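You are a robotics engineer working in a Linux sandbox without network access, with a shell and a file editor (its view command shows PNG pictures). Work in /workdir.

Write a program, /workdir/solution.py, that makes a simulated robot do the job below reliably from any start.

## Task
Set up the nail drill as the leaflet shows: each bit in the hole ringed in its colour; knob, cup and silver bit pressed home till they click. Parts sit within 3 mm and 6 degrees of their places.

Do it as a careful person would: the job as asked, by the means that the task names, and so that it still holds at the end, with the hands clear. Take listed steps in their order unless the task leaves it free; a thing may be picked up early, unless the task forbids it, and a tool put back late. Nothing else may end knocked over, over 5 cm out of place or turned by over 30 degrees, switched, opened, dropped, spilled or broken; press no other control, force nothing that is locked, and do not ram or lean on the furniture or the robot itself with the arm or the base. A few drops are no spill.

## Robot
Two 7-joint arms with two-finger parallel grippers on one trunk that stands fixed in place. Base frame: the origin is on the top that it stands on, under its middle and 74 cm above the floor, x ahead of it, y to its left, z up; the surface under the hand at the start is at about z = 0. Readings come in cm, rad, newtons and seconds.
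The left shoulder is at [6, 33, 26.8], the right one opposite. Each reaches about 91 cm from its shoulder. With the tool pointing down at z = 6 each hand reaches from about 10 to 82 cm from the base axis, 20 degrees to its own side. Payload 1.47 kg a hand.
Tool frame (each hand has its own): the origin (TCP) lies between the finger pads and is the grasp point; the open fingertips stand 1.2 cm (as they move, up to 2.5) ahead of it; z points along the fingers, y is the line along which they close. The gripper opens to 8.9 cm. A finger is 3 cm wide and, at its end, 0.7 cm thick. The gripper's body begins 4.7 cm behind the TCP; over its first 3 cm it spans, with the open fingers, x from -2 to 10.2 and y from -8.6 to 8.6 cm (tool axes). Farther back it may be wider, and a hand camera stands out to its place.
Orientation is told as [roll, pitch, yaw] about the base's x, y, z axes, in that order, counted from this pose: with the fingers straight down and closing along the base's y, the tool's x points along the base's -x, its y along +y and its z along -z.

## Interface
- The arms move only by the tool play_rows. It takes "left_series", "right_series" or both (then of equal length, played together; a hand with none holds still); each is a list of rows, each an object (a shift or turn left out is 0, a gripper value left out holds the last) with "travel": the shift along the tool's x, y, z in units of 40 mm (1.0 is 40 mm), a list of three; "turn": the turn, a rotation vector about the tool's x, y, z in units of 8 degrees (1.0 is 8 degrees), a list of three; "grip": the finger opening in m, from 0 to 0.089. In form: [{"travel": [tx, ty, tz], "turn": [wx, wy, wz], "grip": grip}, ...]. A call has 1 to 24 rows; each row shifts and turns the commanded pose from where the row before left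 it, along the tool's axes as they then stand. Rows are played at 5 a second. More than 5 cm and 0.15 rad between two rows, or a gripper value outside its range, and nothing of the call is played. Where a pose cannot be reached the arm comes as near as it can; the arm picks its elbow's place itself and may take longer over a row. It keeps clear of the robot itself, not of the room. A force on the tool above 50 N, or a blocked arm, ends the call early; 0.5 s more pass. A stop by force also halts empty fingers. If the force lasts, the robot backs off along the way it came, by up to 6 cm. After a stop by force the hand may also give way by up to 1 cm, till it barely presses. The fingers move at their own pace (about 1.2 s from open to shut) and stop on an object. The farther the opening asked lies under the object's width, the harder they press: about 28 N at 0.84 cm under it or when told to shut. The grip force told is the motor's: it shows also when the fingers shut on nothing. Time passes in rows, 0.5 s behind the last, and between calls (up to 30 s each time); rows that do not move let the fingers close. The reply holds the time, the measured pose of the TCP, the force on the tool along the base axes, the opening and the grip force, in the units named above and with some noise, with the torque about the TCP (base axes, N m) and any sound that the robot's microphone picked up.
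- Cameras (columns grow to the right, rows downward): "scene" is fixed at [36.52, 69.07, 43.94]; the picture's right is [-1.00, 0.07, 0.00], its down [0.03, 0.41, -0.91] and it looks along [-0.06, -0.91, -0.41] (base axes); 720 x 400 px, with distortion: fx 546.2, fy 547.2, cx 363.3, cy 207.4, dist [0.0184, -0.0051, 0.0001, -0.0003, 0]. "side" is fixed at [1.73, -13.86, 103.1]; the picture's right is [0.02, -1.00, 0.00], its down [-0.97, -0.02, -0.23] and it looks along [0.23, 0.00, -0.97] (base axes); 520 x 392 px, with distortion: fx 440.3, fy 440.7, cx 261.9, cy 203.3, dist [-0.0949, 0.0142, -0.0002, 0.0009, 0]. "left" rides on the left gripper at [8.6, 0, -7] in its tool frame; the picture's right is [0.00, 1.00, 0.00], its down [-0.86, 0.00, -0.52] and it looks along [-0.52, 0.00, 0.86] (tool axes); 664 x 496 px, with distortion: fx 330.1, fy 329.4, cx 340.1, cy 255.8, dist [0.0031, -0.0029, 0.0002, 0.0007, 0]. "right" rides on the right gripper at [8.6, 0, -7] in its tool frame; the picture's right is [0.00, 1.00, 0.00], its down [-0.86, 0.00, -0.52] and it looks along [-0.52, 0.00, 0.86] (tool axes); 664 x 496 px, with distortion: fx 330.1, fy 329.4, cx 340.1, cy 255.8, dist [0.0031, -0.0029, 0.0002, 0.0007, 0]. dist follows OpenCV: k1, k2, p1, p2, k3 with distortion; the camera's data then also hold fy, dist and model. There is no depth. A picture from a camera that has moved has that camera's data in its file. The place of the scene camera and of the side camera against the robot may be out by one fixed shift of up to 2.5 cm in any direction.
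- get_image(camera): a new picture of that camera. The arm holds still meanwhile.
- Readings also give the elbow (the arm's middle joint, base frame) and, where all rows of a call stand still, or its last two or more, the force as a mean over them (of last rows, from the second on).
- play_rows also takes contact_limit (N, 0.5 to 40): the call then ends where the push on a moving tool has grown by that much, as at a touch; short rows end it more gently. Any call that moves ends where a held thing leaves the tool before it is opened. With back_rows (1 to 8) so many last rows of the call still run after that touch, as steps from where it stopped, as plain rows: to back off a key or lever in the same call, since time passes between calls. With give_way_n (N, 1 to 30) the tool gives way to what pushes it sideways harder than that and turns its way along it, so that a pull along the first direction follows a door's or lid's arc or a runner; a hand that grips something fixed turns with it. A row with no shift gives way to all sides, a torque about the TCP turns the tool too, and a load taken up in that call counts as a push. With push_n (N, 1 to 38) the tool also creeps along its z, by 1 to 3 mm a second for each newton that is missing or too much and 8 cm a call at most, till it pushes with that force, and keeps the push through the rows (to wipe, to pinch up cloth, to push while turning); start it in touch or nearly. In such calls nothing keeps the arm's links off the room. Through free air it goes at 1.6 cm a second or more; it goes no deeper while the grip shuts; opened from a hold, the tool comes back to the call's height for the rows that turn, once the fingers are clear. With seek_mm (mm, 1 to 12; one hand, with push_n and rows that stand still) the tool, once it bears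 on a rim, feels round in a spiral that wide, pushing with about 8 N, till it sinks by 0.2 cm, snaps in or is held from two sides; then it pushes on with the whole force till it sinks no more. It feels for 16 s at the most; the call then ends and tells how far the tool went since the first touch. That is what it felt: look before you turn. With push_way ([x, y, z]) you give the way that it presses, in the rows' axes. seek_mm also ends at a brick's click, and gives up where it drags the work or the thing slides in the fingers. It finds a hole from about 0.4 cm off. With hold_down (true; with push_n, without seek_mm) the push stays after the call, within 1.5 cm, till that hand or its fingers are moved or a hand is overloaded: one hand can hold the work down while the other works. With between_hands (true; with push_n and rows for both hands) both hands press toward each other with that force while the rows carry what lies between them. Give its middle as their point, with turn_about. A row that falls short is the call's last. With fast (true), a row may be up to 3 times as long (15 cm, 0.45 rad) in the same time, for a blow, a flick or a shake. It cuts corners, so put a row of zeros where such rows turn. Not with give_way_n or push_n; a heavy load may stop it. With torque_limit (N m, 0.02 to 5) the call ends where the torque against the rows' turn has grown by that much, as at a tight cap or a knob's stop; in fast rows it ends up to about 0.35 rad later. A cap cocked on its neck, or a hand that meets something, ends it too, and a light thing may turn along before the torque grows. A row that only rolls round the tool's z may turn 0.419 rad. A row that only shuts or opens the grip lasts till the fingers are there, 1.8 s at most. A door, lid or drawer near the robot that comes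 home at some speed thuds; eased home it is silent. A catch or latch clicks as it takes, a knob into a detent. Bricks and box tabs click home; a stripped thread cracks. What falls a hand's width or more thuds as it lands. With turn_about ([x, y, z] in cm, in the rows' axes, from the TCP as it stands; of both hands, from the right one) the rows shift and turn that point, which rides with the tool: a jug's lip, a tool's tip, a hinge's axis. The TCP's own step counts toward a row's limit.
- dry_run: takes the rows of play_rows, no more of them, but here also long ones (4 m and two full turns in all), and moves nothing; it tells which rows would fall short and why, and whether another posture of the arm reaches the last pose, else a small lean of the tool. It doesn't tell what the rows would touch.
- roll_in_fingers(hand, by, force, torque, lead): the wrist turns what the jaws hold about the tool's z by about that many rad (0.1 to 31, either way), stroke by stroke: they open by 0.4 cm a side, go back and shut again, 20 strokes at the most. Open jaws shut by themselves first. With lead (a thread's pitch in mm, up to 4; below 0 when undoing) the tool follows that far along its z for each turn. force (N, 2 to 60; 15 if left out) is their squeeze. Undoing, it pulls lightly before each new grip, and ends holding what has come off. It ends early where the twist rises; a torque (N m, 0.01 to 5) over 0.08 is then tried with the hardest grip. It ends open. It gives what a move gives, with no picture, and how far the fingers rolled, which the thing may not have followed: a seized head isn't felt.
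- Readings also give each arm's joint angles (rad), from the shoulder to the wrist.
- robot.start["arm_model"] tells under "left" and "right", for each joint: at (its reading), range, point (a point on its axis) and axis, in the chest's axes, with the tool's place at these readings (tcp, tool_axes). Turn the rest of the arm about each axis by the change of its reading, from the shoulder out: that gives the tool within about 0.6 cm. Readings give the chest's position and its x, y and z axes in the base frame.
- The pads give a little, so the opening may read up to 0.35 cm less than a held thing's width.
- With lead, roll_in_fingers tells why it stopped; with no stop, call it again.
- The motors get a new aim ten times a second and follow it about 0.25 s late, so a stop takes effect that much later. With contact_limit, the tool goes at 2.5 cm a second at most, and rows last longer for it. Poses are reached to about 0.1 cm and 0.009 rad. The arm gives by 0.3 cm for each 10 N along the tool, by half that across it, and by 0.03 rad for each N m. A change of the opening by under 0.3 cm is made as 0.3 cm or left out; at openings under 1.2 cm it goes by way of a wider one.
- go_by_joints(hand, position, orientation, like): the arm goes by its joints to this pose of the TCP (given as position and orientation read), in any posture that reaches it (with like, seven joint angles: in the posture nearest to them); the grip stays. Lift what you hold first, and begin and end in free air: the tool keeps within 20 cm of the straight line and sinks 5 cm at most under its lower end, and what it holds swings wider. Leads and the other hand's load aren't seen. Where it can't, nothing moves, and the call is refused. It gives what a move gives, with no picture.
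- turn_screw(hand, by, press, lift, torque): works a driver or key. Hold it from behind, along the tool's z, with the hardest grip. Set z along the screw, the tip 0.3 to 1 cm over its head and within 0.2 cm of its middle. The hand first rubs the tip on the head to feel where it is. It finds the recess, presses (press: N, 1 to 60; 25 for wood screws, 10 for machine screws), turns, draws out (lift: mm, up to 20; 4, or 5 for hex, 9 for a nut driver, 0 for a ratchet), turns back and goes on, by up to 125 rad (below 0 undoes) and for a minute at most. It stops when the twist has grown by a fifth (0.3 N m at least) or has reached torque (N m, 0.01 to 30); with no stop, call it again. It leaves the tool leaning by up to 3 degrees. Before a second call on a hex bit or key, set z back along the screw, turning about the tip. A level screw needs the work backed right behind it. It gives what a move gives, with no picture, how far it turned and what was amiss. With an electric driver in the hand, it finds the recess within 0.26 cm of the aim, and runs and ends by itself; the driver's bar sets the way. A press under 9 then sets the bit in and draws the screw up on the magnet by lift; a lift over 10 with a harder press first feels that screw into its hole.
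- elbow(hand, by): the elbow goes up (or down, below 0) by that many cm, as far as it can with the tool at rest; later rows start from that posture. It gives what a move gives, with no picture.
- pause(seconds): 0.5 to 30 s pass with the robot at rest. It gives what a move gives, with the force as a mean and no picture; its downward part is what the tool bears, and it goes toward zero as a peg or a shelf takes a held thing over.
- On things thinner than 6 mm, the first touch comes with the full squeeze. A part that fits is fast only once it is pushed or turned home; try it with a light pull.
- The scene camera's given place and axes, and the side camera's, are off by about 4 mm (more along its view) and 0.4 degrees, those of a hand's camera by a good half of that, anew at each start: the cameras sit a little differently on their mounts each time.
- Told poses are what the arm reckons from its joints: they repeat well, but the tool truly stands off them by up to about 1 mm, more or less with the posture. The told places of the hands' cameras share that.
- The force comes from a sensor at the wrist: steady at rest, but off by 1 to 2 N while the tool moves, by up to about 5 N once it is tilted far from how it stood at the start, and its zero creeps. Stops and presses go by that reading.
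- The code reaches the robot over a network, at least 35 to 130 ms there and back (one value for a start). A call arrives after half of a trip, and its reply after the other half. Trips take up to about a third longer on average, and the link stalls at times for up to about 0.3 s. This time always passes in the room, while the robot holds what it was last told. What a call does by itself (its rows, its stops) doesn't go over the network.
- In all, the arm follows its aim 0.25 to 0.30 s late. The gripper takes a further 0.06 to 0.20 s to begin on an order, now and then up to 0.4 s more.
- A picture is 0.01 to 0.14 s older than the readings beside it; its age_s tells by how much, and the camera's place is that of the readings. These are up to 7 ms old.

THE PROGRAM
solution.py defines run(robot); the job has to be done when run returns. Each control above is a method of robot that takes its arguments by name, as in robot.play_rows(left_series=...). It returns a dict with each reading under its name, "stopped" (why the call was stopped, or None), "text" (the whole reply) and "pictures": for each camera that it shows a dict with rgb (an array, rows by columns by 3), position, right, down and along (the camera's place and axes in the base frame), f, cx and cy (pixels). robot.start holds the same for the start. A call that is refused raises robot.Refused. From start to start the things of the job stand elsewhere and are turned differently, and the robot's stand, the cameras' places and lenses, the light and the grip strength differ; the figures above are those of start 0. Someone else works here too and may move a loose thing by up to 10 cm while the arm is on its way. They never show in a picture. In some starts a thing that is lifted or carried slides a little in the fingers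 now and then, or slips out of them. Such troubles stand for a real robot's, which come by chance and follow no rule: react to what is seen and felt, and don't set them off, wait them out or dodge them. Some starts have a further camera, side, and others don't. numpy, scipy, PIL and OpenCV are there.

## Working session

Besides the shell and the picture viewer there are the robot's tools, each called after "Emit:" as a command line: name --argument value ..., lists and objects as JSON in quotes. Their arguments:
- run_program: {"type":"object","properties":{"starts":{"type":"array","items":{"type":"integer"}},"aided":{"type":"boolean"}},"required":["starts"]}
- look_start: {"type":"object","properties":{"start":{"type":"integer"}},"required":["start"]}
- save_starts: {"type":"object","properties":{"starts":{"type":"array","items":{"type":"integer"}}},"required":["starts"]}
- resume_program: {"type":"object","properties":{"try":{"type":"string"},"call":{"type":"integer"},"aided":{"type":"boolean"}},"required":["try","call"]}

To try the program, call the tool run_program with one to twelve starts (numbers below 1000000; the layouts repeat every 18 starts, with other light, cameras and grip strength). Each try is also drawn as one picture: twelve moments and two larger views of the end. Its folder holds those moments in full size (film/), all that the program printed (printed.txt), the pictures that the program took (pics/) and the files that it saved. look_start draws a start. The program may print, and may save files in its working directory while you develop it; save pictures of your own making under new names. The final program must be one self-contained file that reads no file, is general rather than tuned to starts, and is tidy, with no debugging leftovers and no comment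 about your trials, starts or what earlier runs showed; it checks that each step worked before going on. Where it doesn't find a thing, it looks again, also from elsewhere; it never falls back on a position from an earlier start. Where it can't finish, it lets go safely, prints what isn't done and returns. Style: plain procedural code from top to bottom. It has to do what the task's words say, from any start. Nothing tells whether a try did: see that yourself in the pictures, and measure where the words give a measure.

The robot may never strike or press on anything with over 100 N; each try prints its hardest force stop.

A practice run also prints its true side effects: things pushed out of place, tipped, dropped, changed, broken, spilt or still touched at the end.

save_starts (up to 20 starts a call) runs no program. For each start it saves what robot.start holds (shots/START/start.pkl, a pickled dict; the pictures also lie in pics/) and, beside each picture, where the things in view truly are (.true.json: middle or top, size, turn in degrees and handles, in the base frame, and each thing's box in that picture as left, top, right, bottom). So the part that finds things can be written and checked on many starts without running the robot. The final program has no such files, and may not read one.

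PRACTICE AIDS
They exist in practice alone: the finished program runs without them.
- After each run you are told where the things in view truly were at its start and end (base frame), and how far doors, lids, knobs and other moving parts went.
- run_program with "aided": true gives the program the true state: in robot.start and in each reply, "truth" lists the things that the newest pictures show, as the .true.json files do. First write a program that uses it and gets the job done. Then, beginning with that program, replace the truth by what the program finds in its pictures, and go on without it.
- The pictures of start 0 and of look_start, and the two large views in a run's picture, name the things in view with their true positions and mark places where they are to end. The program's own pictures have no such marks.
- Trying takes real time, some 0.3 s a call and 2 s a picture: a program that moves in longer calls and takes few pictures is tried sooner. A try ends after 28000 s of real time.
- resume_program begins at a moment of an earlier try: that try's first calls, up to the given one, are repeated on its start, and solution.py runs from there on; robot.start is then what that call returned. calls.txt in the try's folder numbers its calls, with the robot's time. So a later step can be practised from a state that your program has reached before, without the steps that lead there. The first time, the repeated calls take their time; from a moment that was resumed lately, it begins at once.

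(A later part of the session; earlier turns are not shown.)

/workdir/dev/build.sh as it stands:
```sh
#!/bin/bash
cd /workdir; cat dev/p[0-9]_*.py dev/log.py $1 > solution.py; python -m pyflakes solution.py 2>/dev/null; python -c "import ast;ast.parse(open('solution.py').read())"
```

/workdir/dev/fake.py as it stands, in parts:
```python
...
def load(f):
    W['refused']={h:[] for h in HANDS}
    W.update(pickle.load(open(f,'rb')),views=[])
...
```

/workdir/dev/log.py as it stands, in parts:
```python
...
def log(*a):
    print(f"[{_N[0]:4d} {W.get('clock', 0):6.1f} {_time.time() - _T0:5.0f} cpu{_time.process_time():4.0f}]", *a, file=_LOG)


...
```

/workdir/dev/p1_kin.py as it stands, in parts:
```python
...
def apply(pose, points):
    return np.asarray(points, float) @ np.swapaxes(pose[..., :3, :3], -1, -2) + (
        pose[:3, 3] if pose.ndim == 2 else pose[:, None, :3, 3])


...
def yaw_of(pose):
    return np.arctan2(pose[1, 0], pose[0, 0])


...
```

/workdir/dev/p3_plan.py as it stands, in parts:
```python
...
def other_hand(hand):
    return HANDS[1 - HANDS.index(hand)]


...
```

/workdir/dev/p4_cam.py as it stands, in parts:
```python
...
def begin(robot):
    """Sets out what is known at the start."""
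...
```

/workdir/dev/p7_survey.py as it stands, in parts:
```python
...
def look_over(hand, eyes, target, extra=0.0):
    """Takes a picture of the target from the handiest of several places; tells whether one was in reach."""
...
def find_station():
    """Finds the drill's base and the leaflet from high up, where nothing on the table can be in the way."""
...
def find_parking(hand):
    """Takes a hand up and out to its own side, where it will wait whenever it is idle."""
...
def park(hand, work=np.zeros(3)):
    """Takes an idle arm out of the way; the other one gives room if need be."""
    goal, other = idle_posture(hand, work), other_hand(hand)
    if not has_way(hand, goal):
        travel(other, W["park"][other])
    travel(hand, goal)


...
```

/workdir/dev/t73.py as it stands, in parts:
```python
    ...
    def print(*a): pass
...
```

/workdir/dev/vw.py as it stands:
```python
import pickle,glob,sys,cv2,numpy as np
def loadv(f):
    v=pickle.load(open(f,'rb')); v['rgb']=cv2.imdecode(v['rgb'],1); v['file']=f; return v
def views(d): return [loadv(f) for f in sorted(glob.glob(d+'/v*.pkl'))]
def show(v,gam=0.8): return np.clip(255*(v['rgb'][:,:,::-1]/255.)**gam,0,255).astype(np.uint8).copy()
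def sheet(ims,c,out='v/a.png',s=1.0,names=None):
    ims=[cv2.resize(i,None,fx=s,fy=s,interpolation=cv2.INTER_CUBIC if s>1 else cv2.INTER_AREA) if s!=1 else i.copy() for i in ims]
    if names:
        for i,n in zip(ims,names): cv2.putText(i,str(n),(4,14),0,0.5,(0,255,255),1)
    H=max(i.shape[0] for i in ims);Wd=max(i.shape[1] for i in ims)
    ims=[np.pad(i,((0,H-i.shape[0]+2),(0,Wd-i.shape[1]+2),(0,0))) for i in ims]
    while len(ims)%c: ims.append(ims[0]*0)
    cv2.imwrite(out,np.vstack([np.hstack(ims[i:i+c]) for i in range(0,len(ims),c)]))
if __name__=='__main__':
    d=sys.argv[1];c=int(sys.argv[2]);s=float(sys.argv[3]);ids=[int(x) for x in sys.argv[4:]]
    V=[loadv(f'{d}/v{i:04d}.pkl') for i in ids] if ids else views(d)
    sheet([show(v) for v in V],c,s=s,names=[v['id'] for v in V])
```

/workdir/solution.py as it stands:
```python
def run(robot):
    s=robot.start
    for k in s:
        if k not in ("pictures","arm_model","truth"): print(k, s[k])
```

```bash
cd /workdir; cp bak/final1.py solution.py; ls runs/035_start120 runs/035_start120/film; sed -n 15,150p runs/034_start120/calls.txt | awk '{printf "%s %s %s | ", $1,$2,$4} NR%5==0{print ""}'; cat dev/log.py | head -120
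```

```text
runs/035_start120:
calls.txt
film
film.png
printed.txt
solution.py

runs/035_start120/film:
00_0s.png
01_20s.png
02_45s.png
03_61s.png
04_117s.png
05_132s.png
06_161s.png
07_181s.png
08_226s.png
09_255s.png
10_302s.png
11_332s.png
15 39.6 go_by_joints | 16 41.9 go_by_joints | 17 43.0 go_by_joints | 18 43.1 get_image | 19 45.5 go_by_joints | 
20 47.6 go_by_joints | 21 48.8 go_by_joints | 22 48.9 get_image | 23 50.4 go_by_joints | 24 50.5 get_image | 
25 52.1 go_by_joints | 26 52.2 get_image | 27 60.6 go_by_joints | 28 62.5 go_by_joints | 29 93.9 go_by_joints | 
30 96.4 go_by_joints | 31 96.5 get_image | 32 102.0 go_by_joints | 33 103.5 go_by_joints | 34 103.6 get_image | 
35 116.9 go_by_joints | 36 119.5 go_by_joints | 37 121.3 go_by_joints | 38 121.5 get_image | 39 125.5 play_rows | 
40 127.5 go_by_joints | 41 127.6 get_image | 42 129.7 play_rows | 43 132.3 play_rows | 44 134.3 play_rows | 
45 136.2 play_rows | 46 137.3 go_by_joints | 47 139.1 go_by_joints | 48 143.5 go_by_joints | 49 144.8 go_by_joints | 
50 146.5 go_by_joints | 51 147.7 go_by_joints | 52 148.6 go_by_joints | 53 148.7 get_image | 54 148.9 get_image | 
55 150.7 play_rows | 56 152.8 play_rows | 57 152.9 get_image | 58 153.0 get_image | 59 157.6 play_rows | 
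60 157.8 get_image | 61 157.9 get_image | 62 160.3 play_rows | 63 161.2 play_rows | 64 162.4 play_rows | 
65 162.5 get_image | 66 162.7 get_image | 67 165.3 go_by_joints | 68 167.1 go_by_joints | 69 169.0 go_by_joints | 
70 169.1 get_image | 71 171.5 play_rows | 72 175.9 go_by_joints | 73 176.0 get_image | 74 177.3 play_rows | 
75 180.7 play_rows | 76 182.2 play_rows | 77 184.0 play_rows | 78 186.1 go_by_joints | 79 189.4 go_by_joints | 
80 199.9 go_by_joints | 81 201.8 go_by_joints | 82 203.8 go_by_joints | 83 204.7 go_by_joints | 84 204.8 get_image | 
85 205.0 get_image | 86 206.8 play_rows | 87 208.8 play_rows | 88 208.9 get_image | 89 209.0 get_image | 
90 214.0 play_rows | 91 214.1 get_image | 92 214.3 get_image | 93 216.6 play_rows | 94 217.4 play_rows | 
95 218.7 play_rows | 96 218.8 get_image | 97 218.9 get_image | 98 223.5 go_by_joints | 99 225.8 go_by_joints | 
100 229.3 go_by_joints | 101 230.6 play_rows | 102 231.8 go_by_joints | 103 234.6 go_by_joints | 104 234.7 get_image | 
105 235.9 play_rows | 106 239.4 play_rows | 107 240.8 play_rows | 108 242.7 play_rows | 109 246.7 go_by_joints | 
110 254.7 go_by_joints | 111 256.5 go_by_joints | 112 256.7 get_image | 113 256.8 get_image | 114 259.1 play_rows | 
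115 261.1 play_rows | 116 261.2 get_image | 117 261.4 get_image | 118 266.8 play_rows | 119 266.9 get_image | 
120 267.1 get_image | 121 269.5 play_rows | 122 270.4 play_rows | 123 271.6 play_rows | 124 271.8 get_image | 
125 271.9 get_image | 126 277.8 go_by_joints | 127 279.9 go_by_joints | 128 281.7 go_by_joints | 129 283.1 play_rows | 
130 285.6 go_by_joints | 131 285.7 get_image | 132 287.2 play_rows | 133 289.7 play_rows | 134 291.1 play_rows | 
135 293.0 play_rows | 136 294.1 go_by_joints | 137 296.6 go_by_joints | 138 299.7 go_by_joints | 139 302.3 go_by_joints | 
140 304.5 go_by_joints | 141 306.4 go_by_joints | 142 308.2 go_by_joints | 143 309.4 go_by_joints | 144 310.8 go_by_joints | 
145 313.3 go_by_joints | 146 318.3 go_by_joints | 147 320.0 go_by_joints | 148 320.1 get_image | 149 320.2 get_image | 
150 322.4 play_rows | 

# ================================================================ development only
import pickle as _pickle, time as _time, traceback as _tb
_LOG = open("log.txt", "a", buffering=1)
_T0 = _time.time()
_N = [0]
np.set_printoptions(precision=2, suppress=True, linewidth=200)


def log(*a):
    print(f"[{_N[0]:4d} {W.get('clock', 0):6.1f} {_time.time() - _T0:5.0f} cpu{_time.process_time():4.0f}]", *a, file=_LOG)


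def pp(p):
    return f"{p[:3, 3].round(2)} z{p[:3, 2].round(3)} yaw{np.degrees(yaw_of(p)):.1f}"


class _Spy:
    def __init__(self, robot):
        self.r, self.start, self.Refused = robot, robot.start, robot.Refused

    def __getattr__(self, name):
        def call(**k):
            _N[0] += 1
            try:
                r = getattr(self.r, name)(**k)
            except self.Refused as e:
                _N[0] -= 1
                log("   REFUSED", name, str(e)[:200], np.round(k.get("like", 0), 2))
                raise
            W["clock"] = r.get("clock", W.get("clock", 0))
            if "truth" in r:
                W["truth"] = r["truth"]
            if name in ("play_rows", "go_by_joints"):
                h = k.get("hand") or ("left" if "left_series" in k else "right")
                o = {a: b for a, b in k.items() if a not in ("hand", "left_series", "right_series", "position", "orientation", "like")}
                n = len(k.get(h + "_series", []))
                extra = [l for l in r["text"].split("\n") if any(w in l.lower() for w in ("sound", "click", "thud", "short", "left the", "slid", "heard", "seek", "touch"))]
                dq = f" dq{np.abs(np.subtract(k['like'], r[h + '_joint angles'])).max():.2f} q{np.round(r[h + '_joint angles'], 1)}" if "like" in k else ""
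                log("   ", name[:4], h[0], n, o or "", r[h + "_position"], "F", r[h + "_contact_force"], "w", r[h + "_width"], "g", r[h + "_gripper_force"], dq,
                    "STOP " + str(r["stopped"])[:90] if r["stopped"] else "", [e[:200] for e in extra] or "")
            elif name == "dry_run":
                log("    dry", r["text"][:200])
            return r
        return call


_look = look


def look(hand):
    v = _look(hand)
    v["id"] = _N[0]
    d = {k: x for k, x in v.items() if k in ("hand", "rgb", "tool", "camera", "focal", "centre", "dist", "width", "q", "id", "other hand")}
    d["at"], d["held"], d["mount"], d["truth"] = dict(W["at"]), dict(W["held"]), dict(W["mount"]), W.get("truth")
    d["rgb"] = cv2.imencode(".png", d["rgb"])[1]
    _pickle.dump(d, open(f"v{_N[0]:04d}.pkl", "wb"))
    log("    look", hand, pp(v["tool"]))
    return v


_begin = begin


def begin(robot):
    _begin(_Spy(robot))


def keep(views, items):
    """Saves crops with the fitted outlines."""
    ims = []
    for v in views:
        n, p = items[0]
        u = project(v, apply(p, model(n)["skin"]))
        c, h = (u.min(0) + u.max(0)) / 2, max(60, np.ptp(u, axis=0).max() * 0.75)
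        s = 200 / h
        M = np.array([[s, 0, 200 - s * c[0]], [0, s, 200 - s * c[1]]])
        im = cv2.warpAffine((255 * (v["rgb"][:, :, ::-1] / 255.) ** 0.7).astype(np.uint8), M, (400, 400), flags=cv2.INTER_CUBIC)
        for k, (n, p) in enumerate(items):
            loc, st = contours(v, n, p, occluders((n,)))
            for e in project(v, apply(p, loc)) @ M[:, :2].T + M[:, 2]:
                cv2.circle(im, (int(e[0] * 16), int(e[1] * 16)), 12, (0, 255, 0) if k == 0 else (0, 200, 255), -1, cv2.LINE_AA, 4)
        ims.append(im)
    im = np.hstack(ims)
    cv2.putText(im, f"{_N[0]} {items[0][0]}", (4, 14), 0, 0.5, (0, 0, 255), 1)
    cv2.imwrite(f"k{_N[0]:04d}.jpg", im)


RESUME = None
LEFT = [99]


def checkpoint():
    d = {k: v for k, v in W.items() if k not in ("robot", "views", "models", "found")}
    _pickle.dump(d, open(f"c{_N[0]:04d}.pkl", "wb"))
    log("checkpoint")
    LEFT[0] -= 1
    if LEFT[0] < 0:
        raise Trouble("dev stop")


def resumed(robot):
    if RESUME:
        W.update(_pickle.load(open(RESUME, "rb")), robot=_Spy(robot), views=[])
        _N[0] = int(RESUME[-8:-4])
        W.setdefault("refused", {h: [] for h in HANDS})
        W.setdefault("clicks", 0), W.setdefault("faults", []), W.setdefault("mistaken", [])
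        W.setdefault("failed", {h: [] for h in HANDS}), W.setdefault("been", {h: [] for h in HANDS})
        note(robot.start)
    return RESUME


def said(reply):
    return [l[:400] for l in reply["text"].split("\n") if l and not l.startswith(("left_", "right_", "chest", "clock"))]
```

View /workdir/runs/020_start12/pics/546_right.png

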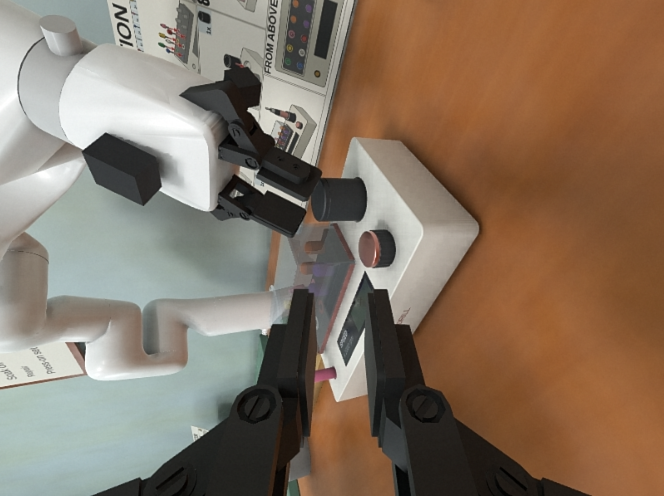

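```bash
cd /workdir; grep -H "go_b.*STOP" runs/0[123]*/log.txt | cut -c1-330 | tail -30; cat > dev/t100.py <<'E'
exec(open('/workdir/dev/env.py').read())
for d in sorted(glob.glob('runs/0[23]*_start*')):
    cs=sorted(glob.glob(d+'/c*.pkl'))
    if not cs: continue
    w=pickle.load(open(cs[0],'rb'))
    if 'leaflet' not in w['at']: continue
    s=w['walls'][0]; n=s[:3]; dist=-s[3]-20
    back=n
    print(d[5:],int(d.split('start')[1])%18,'wall',n.round(1),round(dist,1),'leafback',round(apply(w['at']['leaflet'],(0,15,0))@back,1),'edge',np.max(GROUND[w['table']]@back), 'base',w['at']['base'][:2,3].round(1),round(np.degrees(yaw_of(w['at']['base']))))
E
python dev/t100.py | sort -k2,2n -s
```

```text
runs/020_start13/log.txt:[ 111  268.4  1226 cpu 102]     go_b l 0  [47.66, 15.61, 37.82] F [-0.1, 0.0, 0.3] w 0.0 g 22.5  dq0.37 q[ 0.4 -0.5 -0.3  2.3  0.8  0.9  0.5] STOP stopped (left hand): the held thing left the tool; the commanded pose is now the measured  ['heard: thud, thud, thud', 'stopped (left hand): the held thing le
runs/023_start32/log.txt:[  65  146.5   282 cpu  68]     go_b l 0  [11.16, 55.72, 15.0] F [-0.1, -0.5, 0.4] w 2.36 g 1.7  dq0.08 q[ 0.3 -0.9 -1.1  2.6  2.3 -1.2  2.4] STOP stopped (left hand): the held thing left the tool; the commanded pose is now the measured  ['stopped (left hand): the held thing left the tool; the commanded 
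runs/027_start52/log.txt:[  94  202.5   438 cpu  71]     go_b r 0  [37.01, 15.23, 15.92] F [-0.5, 1.0, 1.0] w 0.0 g 20.0  dq1.08 q[ 0.9  0.6  0.1  1.4  0.1  1.3 -2. ] STOP stopped (right hand): the held thing left the tool; the commanded pose is now the measured ['stopped (right hand): the held thing left the tool; the commanded
runs/027_start56/log.txt:[ 121  254.8   559 cpu  98]     go_b r 0  [32.83, 14.03, 16.88] F [-0.1, 0.0, -0.3] w 0.0 g 22.5  dq0.03 q[1.  0.3 0.  1.9 0.1 1.  2.3] STOP stopped (right hand): the held thing left the tool; the commanded pose is now the measured ['heard: thud', 'stopped (right hand): the held thing left the tool; the 
runs/027_start56/log.txt:[ 443  761.5  1512 cpu 196]     go_b l 0  [38.07, 33.87, 18.91] F [0.4, -1.7, 0.3] w 3.32 g 1.2  dq0.30 q[-0.6 -0.6  0.5  2.6  0.3  1.   1.2] STOP stopped (left hand): the held thing left the tool; the commanded pose is now the measured  ['stopped (left hand): the held thing left the tool; the commanded 
029_start36 0 wall [1. 0. 0.] 76.0 leafback 60.1 edge 76.0 base [ 30.5 -15. ] -90
031_start54 0 wall [1. 0. 0.] 76.0 leafback 60.2 edge 76.0 base [ 30.5 -14.9] -90
023_start37 1 wall [1. 0. 0.] 76.0 leafback 70.6 edge 76.0 base [ 30.5 -25.1] -90
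031_start55 1 wall [1. 0. 0.] 76.0 leafback 70.6 edge 76.0 base [ 30.4 -25.1] -90
024_start56 2 wall [1. 0. 0.] 76.0 leafback 71.4 edge 76.0 base [30.5 25. ] -90
027_start56 2 wall [1. 0. 0.] 76.0 leafback 71.5 edge 76.0 base [30.5 25. ] -90
024_start57 3 wall [1. 0. 0.] 76.0 leafback 69.7 edge 76.0 base [30.4 25.2] -90
029_start39 3 wall [1. 0. 0.] 78.0 leafback 70.0 edge 78.0 base [30.6 25. ] -90
024_start58 4 wall [1. 0. 0.] 76.0 leafback 70.7 edge 76.0 base [ 30.5 -15.1] -90
029_start40 4 wall [1. 0. 0.] 76.0 leafback 70.9 edge 76.0 base [ 30.6 -14.9] -90
020_start5 5 wall [1. 0. 0.] 76.0 leafback 67.8 edge 76.0 base [30.5 -0.1] -90
023_start41 5 wall [1. 0. 0.] 76.0 leafback 68.0 edge 76.0 base [30.6 -0. ] -90
024_start59 5 wall [1. 0. 0.] 76.0 leafback 68.1 edge 76.0 base [30.4  0. ] -90
027_start77 5 wall [1. 0. 0.] 76.0 leafback 68.1 edge 76.0 base [30.5 -0. ] -90
029_start42 6 wall [1. 0. 0.] 78.0 leafback 71.1 edge 78.0 base [ 30.5 -14.9] -90
031_start60 6 wall [1. 0. 0.] 76.0 leafback 71.0 edge 76.0 base [ 30.5 -15.1] -90
020_start7 7 wall [1. 0. 0.] 76.0 leafback 68.2 edge 76.0 base [30.3 -5. ] -90
031_start61 7 wall [1. 0. 0.] 76.0 leafback 68.9 edge 76.0 base [30.5 -4.9] -90
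020_start8 8 wall [1. 0. 0.] 78.0 leafback 70.2 edge 78.0 base [ 30.6 -14.9] -90
024_start62 8 wall [1. 0. 0.] 76.0 leafback 70.3 edge 76.0 base [ 30.4 -15. ] -90
027_start62 8 wall [1. 0. 0.] 76.0 leafback 70.2 edge 76.0 base [ 30.4 -14.9] -90
020_start9 9 wall [1. 0. 0.] 76.0 leafback 66.1 edge 76.0 base [ 30.4 -15. ] -90
029_start45 9 wall [1. 0. 0.] 76.0 leafback 66.5 edge 76.0 base [ 30.3 -15.1] -90
031_start63 9 wall [1. 0. 0.] 76.0 leafback 66.8 edge 76.0 base [ 30.5 -15. ] -90
020_start10 10 wall [1. 0. 0.] 76.0 leafback 67.1 edge 76.0 base [30.5 -4.9] -90
030_start100 10 wall [1. 0. 0.] 76.0 leafback 67.2 edge 76.0 base [30.5 -4.8] -90
020_start11 11 wall [1. 0. 0.] 76.0 leafback 70.7 edge 76.0 base [30.4 -5.1] -90
030_start101 11 wall [1. 0. 0.] 76.0 leafback 71.0 edge 76.0 base [30.4 -4.9] -90
020_start12 12 wall [0. 1. 0.] 46.0 leafback 40.0 edge 46.00000000000001 base [54.8  0.3] 0
023_start48 12 wall [0. 1. 0.] 46.0 leafback 40.0 edge 46.00000000000001 base [55.2  0.2] 0
030_start102 12 wall [0. 1. 0.] 46.0 leafback 40.0 edge 46.00000000000001 base [54.8  0.3] 0
020_start13 13 wall [1. 0. 0.] 72.0 leafback 66.2 edge 72.0 base [ 25.4 -10. ] -90
027_start31 13 wall [1. 0. 0.] 72.0 leafback 66.4 edge 72.0 base [ 25.6 -10.1] -90
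028_start31 13 wall [1. 0. 0.] 72.0 leafback 66.4 edge 72.0 base [ 25.5 -10. ] -90
030_start103 13 wall [1. 0. 0.] 72.0 leafback 66.5 edge 72.0 base [25.5 -9.9] -90
023_start32 14 wall [1. 0. 0.] 76.0 leafback 70.1 edge 76.0 base [30.5 24.8] -90
027_start32 14 wall [1. 0. 0.] 76.0 leafback 70.1 edge 76.0 base [30.5 24.8] -90
030_start104 14 wall [1. 0. 0.] 76.0 leafback 70.0 edge 76.0 base [30.4 25.1] -90
023_start33 15 wall [1. 0. 0.] 76.0 leafback 69.7 edge 76.0 base [30.3 -5. ] -90
029_start51 15 wall [1. 0. 0.] 76.0 leafback 70.0 edge 76.0 base [30.6 -5. ] -90
030_start105 15 wall [1. 0. 0.] 76.0 leafback 69.9 edge 76.0 base [30.5 -4.9] -90
023_start34 16 wall [1. 0. 0.] 72.0 leafback 64.6 edge 72.0 base [25.4  0.1] -90
024_start70 16 wall [1. 0. 0.] 72.0 leafback 64.7 edge 72.0 base [25.4  0. ] -90
027_start52 16 wall [1. 0. 0.] 72.0 leafback 64.6 edge 72.0 base [25.4  0. ] -90
020_start17 17 wall [1. 0. 0.] 76.0 leafback 71.0 edge 76.0 base [30.5 -5.1] -90
031_start71 17 wall [1. 0. 0.] 76.0 leafback 70.7 edge 76.0 base [30.4 -5. ] -90
```

```bash
cd /workdir; cat dev/ed.py; python - <<'E'
import re
p='dev/log.py'
s=open(p).read()
s=s.replace('''            if "truth" in r:
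''','''            hard = [l for l in r.get("text", "").split("\\n") if l.startswith(("hardest press", "stops so far"))]
            if hard and hard[0] != W.get("hard", hard[0] if " 0 N" in hard[0] else None):
                log("   PRESS", hard, {h: r.get(h + "_joint angles") for h in HANDS}, "like", np.round(k.get("like", 0), 3), "from", W["q"], r["stopped"])
            if hard:
                W["hard"] = hard[0]
            if "truth" in r:
''')
open(p,'w').write(s)
E
echo 'LEFT[0] = 4' > dev/x7.py; dev/build.sh dev/x7.py
```

```text
def sub(f,a,b,c=1):
    f='/workdir/dev/'+f if not f.startswith('/') else f
    s=open(f).read(); assert a in s,(f,a); assert c!=1 or s.count(a)==1,('many',f,a); open(f,'w').write(s.replace(a,b))
def cut(f,a,b,new):
    """replace from the start of a up to the start of b"""
    f='/workdir/dev/'+f if not f.startswith('/') else f; s=open(f).read(); i=s.index(a); j=s.index(b,i+1) if b else len(s); open(f,'w').write(s[:i]+new+s[j:])
```

Emit:
run_program --starts '[120,138,156]' --aided true

```text
start 120: the program ran to its end; ended at 301 s after 164 calls; force stops 0; side effects: none; picture: runs/036_start120/film.png
truly, at the start (base frame, cm): bit block middle [30.8, 24.3, 1.7], turned 64.0 degrees; green bullet bit middle [26.5, 5.2, 3.0], turned -177.0 degrees; yellow barrel bit middle [16.9, 4.7, 2.8], turned -177.0 degrees; pink cone bit middle [32.9, 5.6, 2.8], turned -177.0 degrees; blue ball bit middle [20.5, -5.7, 0.4], turned 43.0 degrees; white flame bit middle [29.7, 5.4, 2.8], turned -177.0 degrees; red drum bit middle [14.3, -5.2, 0.6], turned 53.0 degrees; wire brush middle [36.0, 5.7, 3.7], turned -177.0 degrees; orange sanding sleeve middle [69.3, 10.1, 1.0], turned 86.0 degrees; orange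 sanding sleeve middle [67.2, -23.8, 1.0], turned 92.0 degrees; purple sanding sleeve middle [58.4, 19.3, 1.0], turned -110.0 degrees; purple sanding sleeve middle [49.1, -10.6, 1.0], turned 94.0 degrees; clear hood middle [40.9, -23.4, 2.8], turned -12.0 degrees; drill handpiece middle [85.0, 7.9, 1.8], turned 88.0 degrees; speed knob middle [47.6, 14.2, 0.9], turned 119.0 degrees; charging cup middle [77.7, 15.4, 1.8], turned 176.0 degrees
truly, at the end (base frame, cm): bit block middle [51.1, 2.5, 6.1], turned 0.0 degrees; green bullet bit middle [45.4, 4.0, 7.3], turned -136.0 degrees; yellow barrel bit middle [16.9, 4.7, 2.8], turned -177.0 degrees; pink cone bit middle [32.9, 5.6, 2.8], turned -177.0 degrees; blue ball bit middle [45.3, 0.9, 6.8], turned 180.0 degrees; white flame bit middle [29.7, 5.4, 2.8], turned -177.0 degrees; red drum bit middle [51.1, 1.0, 6.8], turned -177.0 degrees; wire brush middle [36.0, 5.7, 3.7], turned -177.0 degrees; orange sanding sleeve middle [69.3, 10.1, 1.0], turned 86.0 degrees; orange sanding sleeve middle [67.2, -23.8, 1.0], turned 92.0 degrees; purple sanding sleeve middle [58.4, 19.3, 1.0], turned -110.0 degrees; purple sanding sleeve middle [49.1, -10.6, 1.0], turned 94.0 degrees; clear hood middle [40.9, -23.4, 2.8], turned -12.0 degrees; drill handpiece middle [85.0, 7.9, 1.8], turned 88.0 degrees; speed knob middle [47.6, 14.2, 0.9], turned 119.0 degrees; charging cup middle [77.7, 15.4, 1.8], turned 176.0 degrees
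Not done: dev stop; the yellow bit is not set in; the pink bit is not set in; the white bit is not set in; the orange sleeve 1 is not set in; the purple sleeve 1 is not set in; the orange sleeve 2 is not set in; the purple sleeve 2 is not set in; the hood is not set in; the knob is not set in; the brush is not set in; the cup is not set in; the handpiece is not set in; the silver bit is not set in

start 138: the program ran to its end; ended at 299 s after 174 calls; force stops 0; side effects: none; picture: runs/036_start138/film.png
truly, at the start (base frame, cm): bit block middle [30.8, 24.3, 1.7], turned 64.0 degrees; green bullet bit middle [26.5, 5.2, 3.0], turned -177.0 degrees; yellow barrel bit middle [16.9, 4.7, 2.8], turned -177.0 degrees; pink cone bit middle [32.9, 5.6, 2.8], turned -177.0 degrees; blue ball bit middle [20.5, -5.7, 0.4], turned 43.0 degrees; white flame bit middle [29.7, 5.4, 2.8], turned -177.0 degrees; red drum bit middle [14.3, -5.2, 0.6], turned 53.0 degrees; wire brush middle [36.0, 5.7, 3.7], turned -177.0 degrees; orange sanding sleeve middle [69.3, 10.1, 1.0], turned 86.0 degrees; orange sanding sleeve middle [67.2, -23.8, 1.0], turned 92.0 degrees; purple sanding sleeve middle [58.4, 19.3, 1.0], turned -110.0 degrees; purple sanding sleeve middle [49.1, -10.6, 1.0], turned 94.0 degrees; clear hood middle [40.9, -23.4, 2.8], turned -12.0 degrees; drill handpiece middle [85.0, 7.9, 1.8], turned 88.0 degrees; speed knob middle [47.6, 14.2, 0.9], turned 119.0 degrees; charging cup middle [77.7, 15.4, 1.8], turned 176.0 degrees
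truly, at the end (base frame, cm): bit block middle [51.2, 2.5, 6.1], turned 0.0 degrees; green bullet bit middle [45.4, 4.0, 7.3], turned -113.0 degrees; yellow barrel bit middle [16.9, 4.7, 2.8], turned -177.0 degrees; pink cone bit middle [32.9, 5.6, 2.8], turned -177.0 degrees; blue ball bit middle [45.5, 1.0, 6.8], turned -167.0 degrees; white flame bit middle [29.7, 5.4, 2.8], turned -177.0 degrees; red drum bit middle [51.3, 1.1, 6.8], turned -178.0 degrees; wire brush middle [36.0, 5.7, 3.7], turned -177.0 degrees; orange sanding sleeve middle [69.3, 10.1, 1.0], turned 86.0 degrees; orange sanding sleeve middle [67.2, -23.8, 1.0], turned 92.0 degrees; purple sanding sleeve middle [58.4, 19.3, 1.0], turned -110.0 degrees; purple sanding sleeve middle [49.1, -10.6, 1.0], turned 94.0 degrees; clear hood middle [40.9, -23.4, 2.8], turned -12.0 degrees; drill handpiece middle [85.0, 7.9, 1.8], turned 88.0 degrees; speed knob middle [47.6, 14.2, 0.9], turned 119.0 degrees; charging cup middle [77.7, 15.4, 1.8], turned 176.0 degrees
Not done: dev stop; the yellow bit is not set in; the pink bit is not set in; the white bit is not set in; the orange sleeve 1 is not set in; the purple sleeve 1 is not set in; the orange sleeve 2 is not set in; the purple sleeve 2 is not set in; the hood is not set in; the knob is not set in; the brush is not set in; the cup is not set in; the handpiece is not set in; the silver bit is not set in

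start 156: the program ran to its end; ended at 337 s after 177 calls; force stops 0; side effects: none; picture: runs/036_start156/film.png
truly, at the start (base frame, cm): bit block middle [30.8, 24.3, 1.7], turned 64.0 degrees; green bullet bit middle [26.5, 5.2, 3.0], turned -177.0 degrees; yellow barrel bit middle [16.9, 4.7, 2.8], turned -177.0 degrees; pink cone bit middle [32.9, 5.6, 2.8], turned -177.0 degrees; blue ball bit middle [20.5, -5.7, 0.4], turned 43.0 degrees; white flame bit middle [29.7, 5.4, 2.8], turned -177.0 degrees; red drum bit middle [14.3, -5.2, 0.6], turned 53.0 degrees; wire brush middle [36.0, 5.7, 3.7], turned -177.0 degrees; orange sanding sleeve middle [69.3, 10.1, 1.0], turned 86.0 degrees; orange sanding sleeve middle [67.2, -23.8, 1.0], turned 92.0 degrees; purple sanding sleeve middle [58.4, 19.3, 1.0], turned -110.0 degrees; purple sanding sleeve middle [49.1, -10.6, 1.0], turned 94.0 degrees; clear hood middle [40.9, -23.4, 2.8], turned -12.0 degrees; drill handpiece middle [85.0, 7.9, 1.8], turned 88.0 degrees; speed knob middle [47.6, 14.2, 0.9], turned 119.0 degrees; charging cup middle [77.7, 15.4, 1.8], turned 176.0 degrees
truly, at the end (base frame, cm): bit block middle [51.2, 2.4, 6.1], turned 0.0 degrees; green bullet bit middle [45.4, 3.8, 7.3], turned -112.0 degrees; yellow barrel bit middle [16.9, 4.7, 2.8], turned -177.0 degrees; pink cone bit middle [32.9, 5.6, 2.8], turned -177.0 degrees; blue ball bit middle [45.3, 0.8, 6.8], turned 180.0 degrees; white flame bit middle [29.7, 5.4, 2.8], turned -177.0 degrees; red drum bit middle [51.2, 0.9, 6.8], turned -135.0 degrees; wire brush middle [36.0, 5.7, 3.7], turned -177.0 degrees; orange sanding sleeve middle [69.3, 10.1, 1.0], turned 86.0 degrees; orange sanding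 sleeve middle [67.2, -23.8, 1.0], turned 92.0 degrees; purple sanding sleeve middle [58.4, 19.3, 1.0], turned -110.0 degrees; purple sanding sleeve middle [49.1, -10.6, 1.0], turned 94.0 degrees; clear hood middle [40.9, -23.4, 2.8], turned -12.0 degrees; drill handpiece middle [85.0, 7.9, 1.8], turned 88.0 degrees; speed knob middle [47.6, 14.2, 0.9], turned 119.0 degrees; charging cup middle [77.7, 15.4, 1.8], turned 176.0 degrees
the red bit is not where it was
Not done: dev stop; the yellow bit is not set in; the pink bit is not set in; the white bit is not set in; the orange sleeve 1 is not set in; the purple sleeve 1 is not set in; the orange sleeve 2 is not set in; the purple sleeve 2 is not set in; the hood is not set in; the knob is not set in; the brush is not set in; the cup is not set in; the handpiece is not set in; the silver bit is not set in
```

```bash
cd /workdir; cp bak/final1.py solution.py; grep -H "PRESS\|go_b.*STOP\|stand_at" runs/036*/log.txt | cut -c1-700
```

```text
runs/036_start120/log.txt:[ 146  278.6   455 cpu  76] stand_at the left arm has no free way
```

```bash
cd /workdir; awk -F'[][ ]+' '$2>=128 && $2<=152' runs/036_start120/log.txt | cut -c1-260; python - <<'E'
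import cv2,glob,numpy as np
fs=sorted(glob.glob('runs/035_start120/film/*.png'))
ims=[]
for f in fs[2:]:
    im=cv2.resize(cv2.imread(f),(640,356)); cv2.putText(im,f.split('/')[-1],(4,14),0,0.5,(0,0,255),1); ims.append(im)
ims=ims[1:]
cv2.imwrite('v/a.png',np.vstack([np.hstack(ims[i:i+3]) for i in range(0,9,3)]))
E
```

```text
[ 128  253.7   411 cpu  68]     play l 18 {'contact_limit': 7} [45.36, -1.07, 9.36] F [0.1, 2.1, 4.8] w 1.12 g 27.5   
[ 128  253.7   411 cpu  68]   inserted to -0.02 short 0.09 of 1.5 [ 0.06 -0.01 -0.02] z[-0.  0.  1.] yaw90.2
[ 129  253.7   413 cpu  68]     look left [45.33 -1.04  9.36] z[ 0.01  0.55 -0.83] yaw-89.5
[ 130  253.7   414 cpu  68]     look right [29.72  2.06 18.33] z[ 0.8   0.01 -0.6 ] yaw114.3
[ 130  253.7   415 cpu  69]     track block 0.65 of 5 first 0.65 moved [-0.02  0.02  0.01] [0.   0.   0.11]
[ 130  253.7   415 cpu  69]     track block 0.66 of 6 first 0.66 moved [-0.06  0.01  0.01] [ 0.05 -0.07 -0.11]
[ 130  253.7   415 cpu  69]     view shifts [0.01 0.01 0.01] [-0.05 -0.06 -0.08]
[ 130  253.7   415 cpu  69]     track blue bit 0.58 of 30 first 0.58 moved [-0.    0.    0.03] [ 1.32  0.11 -0.  ]
[ 130  253.7   415 cpu  69]   part vs seat 0.58 [-0.02 -0.03 -0.01] z[0.02 0.01 1.  ] yaw90.0
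[ 131  256.5   419 cpu  69]     play l 1  [45.35, -1.06, 9.36] F [0.6, 1.5, 0.9] w 1.77 g 0.1   
[ 132  257.4   420 cpu  69]     play l 1  [45.33, -1.16, 10.56] F [0.5, 1.8, 0.8] w 1.77 g 0.1   
[ 133  258.6   422 cpu  69]     play l 3  [45.36, -1.1, 13.87] F [0.9, 1.9, 0.9] w 1.77 g 0.1   
[ 134  258.6   423 cpu  69]     look left [45.33 -1.07 13.85] z[ 0.01  0.55 -0.84] yaw-89.6
[ 135  258.6   425 cpu  69]     look right [29.72  2.06 18.33] z[ 0.8   0.01 -0.6 ] yaw114.3
[ 135  258.6   425 cpu  70]     track block 0.68 of 5 first 0.68 moved [ 0.01 -0.   -0.04] [ 0.    0.   -0.02]
[ 135  258.6   425 cpu  70]     track block 0.68 of 6 first 0.68 moved [-0.08  0.02 -0.01] [ 0.06 -0.02 -0.11]
[ 135  258.6   425 cpu  70]     view shifts [ 0.   -0.01  0.02] [-0.07 -0.05 -0.06]
[ 135  258.6   425 cpu  70]     track blue bit 0.78 of 1 first 0.78 moved [-0.03 -0.01 -0.  ] [-0.19 -0.25  0.  ]
[ 135  258.6   425 cpu  70] PLACED blue bit 0.78 [ 0.01 -0.03 -0.  ] z[-0. -0.  1.] yaw90.0
[ 135  258.6   425 cpu  70] checkpoint
[ 135  258.6   426 cpu  70] plan green bit right 0.2 2.6 [-0.    0.    5.21] z[ 0.  0. -1.] yaw180.0
[ 136  262.7   430 cpu  71]     go_b l 0  [56.14, 5.5, 64.6] F [0.0, -0.6, 0.8] w 1.77 g 0.0  dq0.02 q[-0.  -0.1  0.4  1.4  0.1  0.9 -0.7]  
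[ 137  264.6   432 cpu  71]     go_b l 0  [29.89, 35.0, 41.96] F [0.3, 0.3, 0.5] w 1.77 g 0.1  dq0.01 q[-0.9 -0.8  0.4  2.1  0.3  1.8 -1.3]  
[ 138  266.0   433 cpu  71]     play r 1  [29.77, 2.07, 18.36] F [-0.9, 0.2, 1.8] w 2.56 g 0.1   
[ 139  268.3   435 cpu  71]     go_b r 0  [26.74, 5.47, 10.16] F [-0.7, 0.1, 1.4] w 2.56 g 0.1  dq0.00 q[1.1 0.1 0.  2.3 0.  0.8 1. ]  
[ 140  268.3   436 cpu  71]     look right [26.7   5.45 10.17] z[-0.03 -0.03 -1.  ] yaw3.3
[ 140  268.3   437 cpu  72] review rack [0.74] [6.41] [24.75  5.07 -0.07] z[0. 0. 1.] yaw-176.7 -> [24.73  5.03 -0.07] z[0. 0. 1.] yaw-176.6
[ 140  268.3   437 cpu  72]   rack green bit [0.67]
[ 140  268.3   437 cpu  72] recheck green bit 0.67 [26.34  5.08  0.51] z[0.04 0.04 1.  ] yaw-176.7 -> [26.51  5.17  0.53] z[-0.01  0.01  1.  ] yaw-176.6
[ 141  269.8   438 cpu  72]     play r 1  [26.42, 5.24, 9.15] F [-0.8, 0.4, 2.1] w 2.56 g 0.2   
[ 142  272.2   441 cpu  72]     play r 9 {'contact_limit': 5} [26.45, 5.19, 5.73] F [-0.7, 0.3, 1.5] w 2.56 g 0.0   
[ 142  272.2   441 cpu  72] pick landing [-0.03 -0.02 -0.  ]
[ 143  273.7   443 cpu  72]     play r 1  [26.45, 5.19, 5.74] F [-0.8, 0.4, 1.8] w 1.01 g 27.9   
[ 144  275.5   446 cpu  72]     play r 6  [26.49, 5.2, 10.23] F [-0.6, 0.5, 1.5] w 1.01 g 28.2   
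[ 145  276.6   447 cpu  72]     go_b r 0  [26.52, 5.25, 13.29] F [-0.9, -0.3, 1.5] w 1.01 g 27.6  dq0.00 q[ 1.   0.   0.   2.3 -0.   0.8  1. ]  
[ 146  278.6   450 cpu  72]     go_b r 0  [45.29, 3.95, 16.08] F [-0.3, 0.1, 1.1] w 1.01 g 27.8  dq0.03 q[ 0.8  0.3 -0.   1.9  0.   1.  -0. ]  
[ 146  278.6   455 cpu  76] stand_at the left arm has no free way
[ 147  286.6   465 cpu  76]     go_b l 0  [40.69, 18.38, 20.11] F [0.5, -2.0, 0.1] w 1.77 g 0.1  dq0.05 q[-0.7 -0.6  0.7  2.7  1.3  1.2  1.1]  
[ 147  286.6   465 cpu  76] watch cost 6.3 of 4.3
[ 148  286.6   467 cpu  76]     look right [45.24  3.98 16.09] z[ 0.01  0.   -1.  ] yaw44.9
[ 149  286.6   468 cpu  76]     look left [40.72 18.35 20.11] z[ 0.22 -0.68 -0.7 ] yaw108.1
[ 149  286.6   469 cpu  77]     track block 0.75 of 1 first 0.75 moved [-0.01 -0.01 -0.03] [0.   0.   0.26]
[ 149  286.6   469 cpu  77]     track block 0.7 of 6 first 0.7 moved [0.02 0.   0.03] [ 0.01  0.01 -0.06]
[ 149  286.6   469 cpu  77]     view shifts [-0. -0.  0.] [ 0.02 -0.02 -0.01]
[ 149  286.6   469 cpu  77]     track green bit 0.63 of 12 first 0.63 moved [ 0.04 -0.02 -0.01] [-0.11 -0.91  0.  ]
[ 149  286.6   469 cpu  77]   part vs seat 0.63 [-0.08 -0.01  6.03] z[0.01 0.01 1.  ] yaw-135.4
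[ 150  288.3   471 cpu  77]     play r 1  [45.35, 3.9, 15.59] F [-0.5, 0.6, 1.7] w 1.01 g 28.0   
[ 151  290.4   474 cpu  77]     play r 7 {'contact_limit': 6} [45.27, 3.98, 12.32] F [-0.5, 0.6, 1.7] w 1.01 g 28.1   
[ 152  290.4   475 cpu  77]     look right [45.24  3.96 12.31] z[ 0.02  0.01 -1.  ] yaw44.9
```

View /workdir/v/a.png

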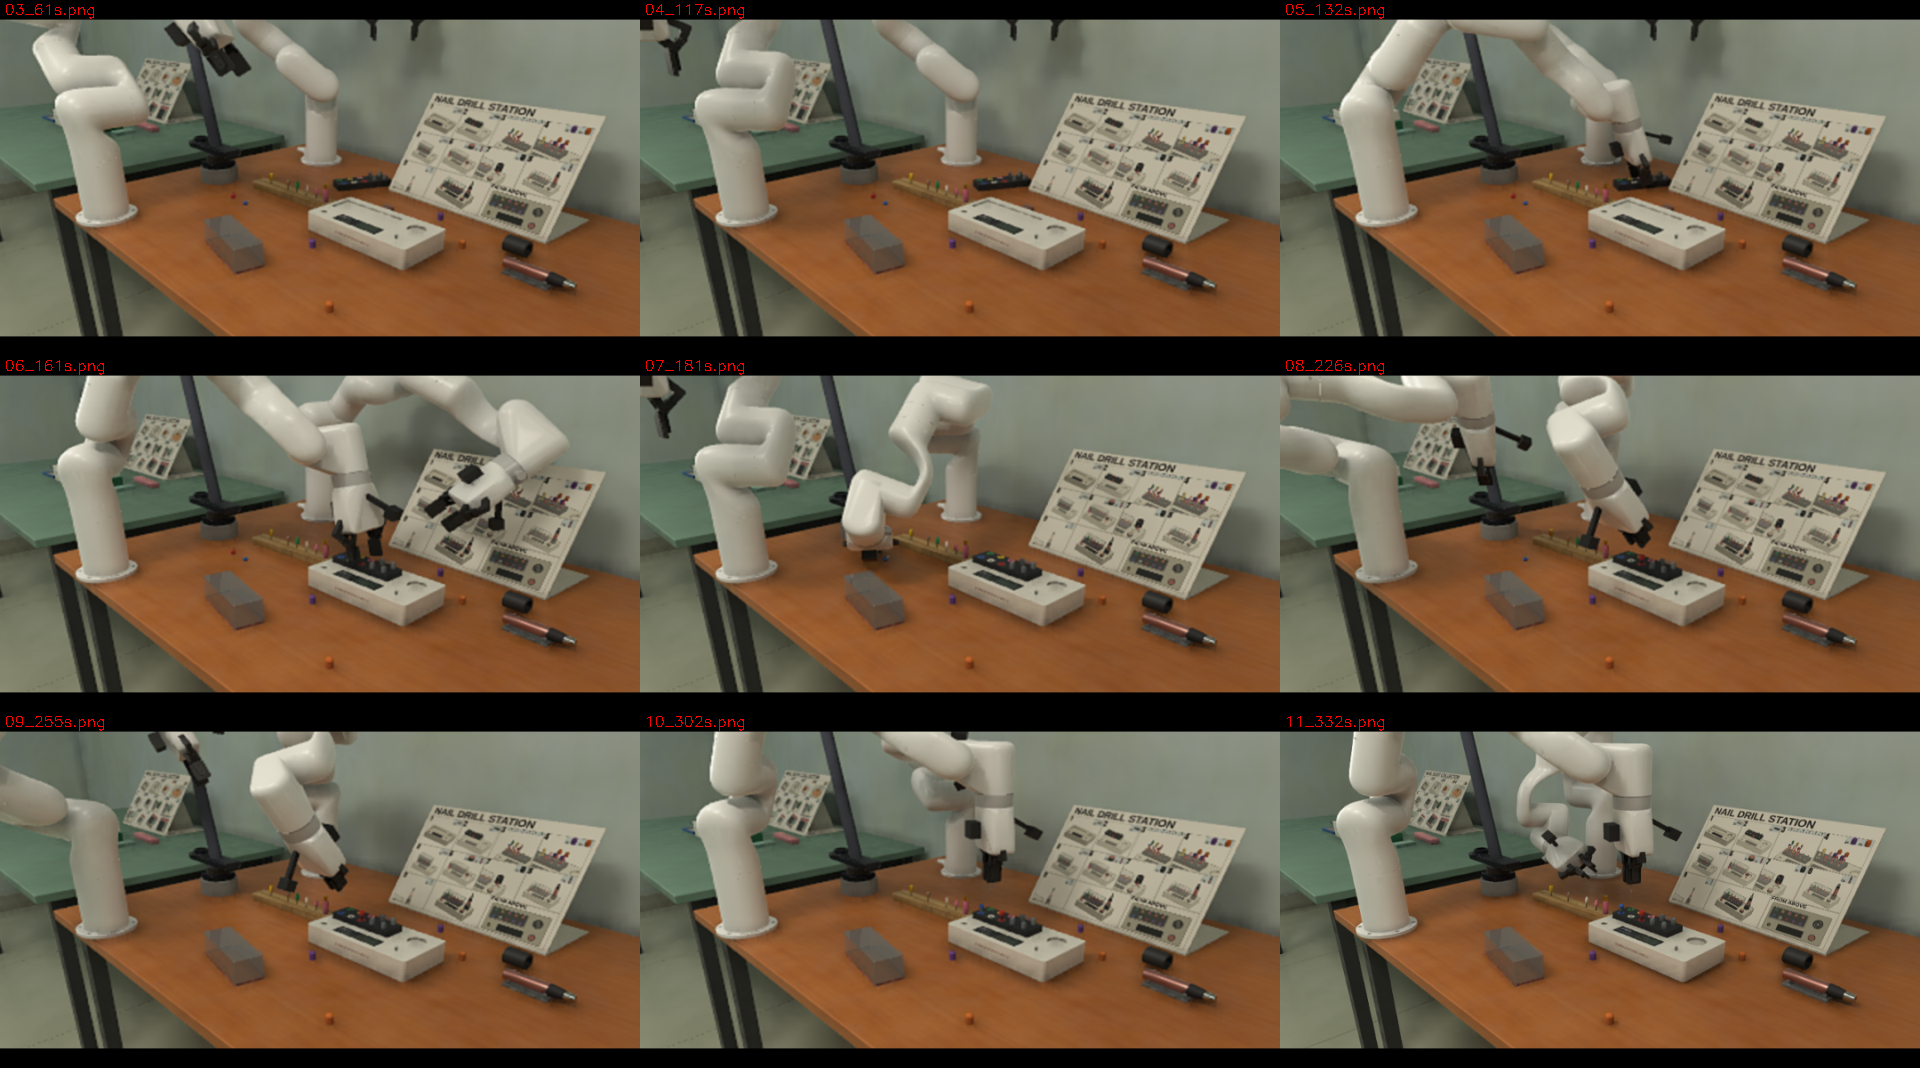

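```bash
cd /workdir; cat > solution.py <<'E'
def run(robot):
    print(robot.start["stopped"], robot.start["text"])
E
```

```text
(no output)
```

Emit:
resume_program --try "034_start120" --call 144

```text
start 120: the program ran to its end; ended at 320 s after 0 calls; force stops 0; side effects: drill green is still touched; pressed on studio list with the arm or base; picture: runs/037_start120/film.png
truly, at the start (base frame, cm): bit block middle [30.8, 24.3, 1.7], turned 64.0 degrees; green bullet bit middle [26.5, 5.2, 3.0], turned -177.0 degrees; yellow barrel bit middle [16.9, 4.7, 2.8], turned -177.0 degrees; pink cone bit middle [32.9, 5.6, 2.8], turned -177.0 degrees; blue ball bit middle [20.5, -5.7, 0.4], turned 43.0 degrees; white flame bit middle [29.7, 5.4, 2.8], turned -177.0 degrees; red drum bit middle [14.3, -5.2, 0.6], turned 53.0 degrees; wire brush middle [36.0, 5.7, 3.7], turned -177.0 degrees; orange sanding sleeve middle [69.3, 10.1, 1.0], turned 86.0 degrees; orange sanding sleeve middle [67.2, -23.8, 1.0], turned 92.0 degrees; purple sanding sleeve middle [58.4, 19.3, 1.0], turned -110.0 degrees; purple sanding sleeve middle [49.1, -10.6, 1.0], turned 94.0 degrees; clear hood middle [40.9, -23.4, 2.8], turned -12.0 degrees; drill handpiece middle [85.0, 7.9, 1.8], turned 88.0 degrees; speed knob middle [47.6, 14.2, 0.9], turned 119.0 degrees; charging cup middle [77.7, 15.4, 1.8], turned 176.0 degrees
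truly, at the end (base frame, cm): bit block middle [51.2, 2.5, 6.1], turned 0.0 degrees; green bullet bit middle [45.5, 4.0, 13.4], turned -113.0 degrees; yellow barrel bit middle [16.9, 4.7, 2.8], turned -177.0 degrees; pink cone bit middle [32.9, 5.6, 2.8], turned -177.0 degrees; blue ball bit middle [45.4, 1.0, 6.8], turned 178.0 degrees; white flame bit middle [29.7, 5.4, 2.8], turned -177.0 degrees; red drum bit middle [51.2, 1.0, 6.8], turned -173.0 degrees; wire brush middle [36.0, 5.7, 3.7], turned -177.0 degrees; orange sanding sleeve middle [69.3, 10.1, 1.0], turned 86.0 degrees; orange sanding sleeve middle [67.2, -23.8, 1.0], turned 92.0 degrees; purple sanding sleeve middle [58.4, 19.3, 1.0], turned -110.0 degrees; purple sanding sleeve middle [49.1, -10.6, 1.0], turned 94.0 degrees; clear hood middle [40.9, -23.4, 2.8], turned -12.0 degrees; drill handpiece middle [85.0, 7.9, 1.8], turned 88.0 degrees; speed knob middle [47.6, 14.2, 0.9], turned 119.0 degrees; charging cup middle [77.7, 15.4, 1.8], turned 176.0 degrees
None clock: 320.3
left_position: [46.67, 28.77, 36.14]
left_orientation: [2.197, -0.091, -1.005]
left_contact_force: [2.9, 1.1, 1.7]
left_wrist_torque: [-0.03, -0.03, 0.09]
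left_width: 1.77
left_gripper_force: 0.0
left_joint angles: [-0.049, -0.012, 0.737, 2.763, -2.044, 2.047, -1.88]
left_elbow: [9.71, 29.6, 56.11]
right_position: [45.46, 4.0, 16.16]
right_orientation: [0.002, 0.0, -1.976]
right_contact_force: [-0.9, 0.4, 1.3]
right_wrist_torque: [-0.07, -0.14, 0.01]
right_width: 1.01
right_gripper_force: 27.3
right_joint angles: [0.747, 0.298, 0.007, 1.855, -0.005, 0.988, -0.408]
right_elbow: [15.99, -23.69, 53.31]
chest position: [-0.0, -0.0, 26.8]
chest axes: [[1.0, 0.0, 0.0], [0.0, 1.0, 0.0], [0.0, 0.0, 1.0]]
hardest press of base, trunk or arm so far: 272 N
stops so far: 2
```

```bash
cd /workdir; cp bak/final1.py solution.py
```

```text
(no output)
```

```bash
cd /workdir; cat > dev/x8.py <<'E'
def run(robot):
    begin(robot)
    find_station()
    for hand in HANDS:
        find_parking(hand)
    back = W["walls"][0][:3]
    if back[1] > 0.5:
        for eye, target in (((50, -5, 55), (10, 47, 55)), ((20, -15, 55), (20, 47, 55)), ((50, 0, 50), (50, 47, 55)), ((50, 30, 60), (0, 47, 60)), ((55, 36, 60), (0, 47, 60))):
            for h in ("right", "left"):
                park(other_hand(h))
                if look_over(h, [np.array(eye, float)], np.array(target, float)):
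                    break
    else:
        for eye, target in (((30, -20, 50), (76, -10, 50)), ((30, -35, 50), (76, -50, 50)), ((30, 35, 50), (76, 50, 50)), ((35, 10, 50), (76, 0, 50))):
            for h in sorted(HANDS, key=lambda h: -SIDE[h] * eye[1]):
                park(other_hand(h))
                if look_over(h, [np.array(eye, float)], np.array(target, float)):
                    break
E
dev/build.sh dev/x8.py
```

```text
(no output)
```

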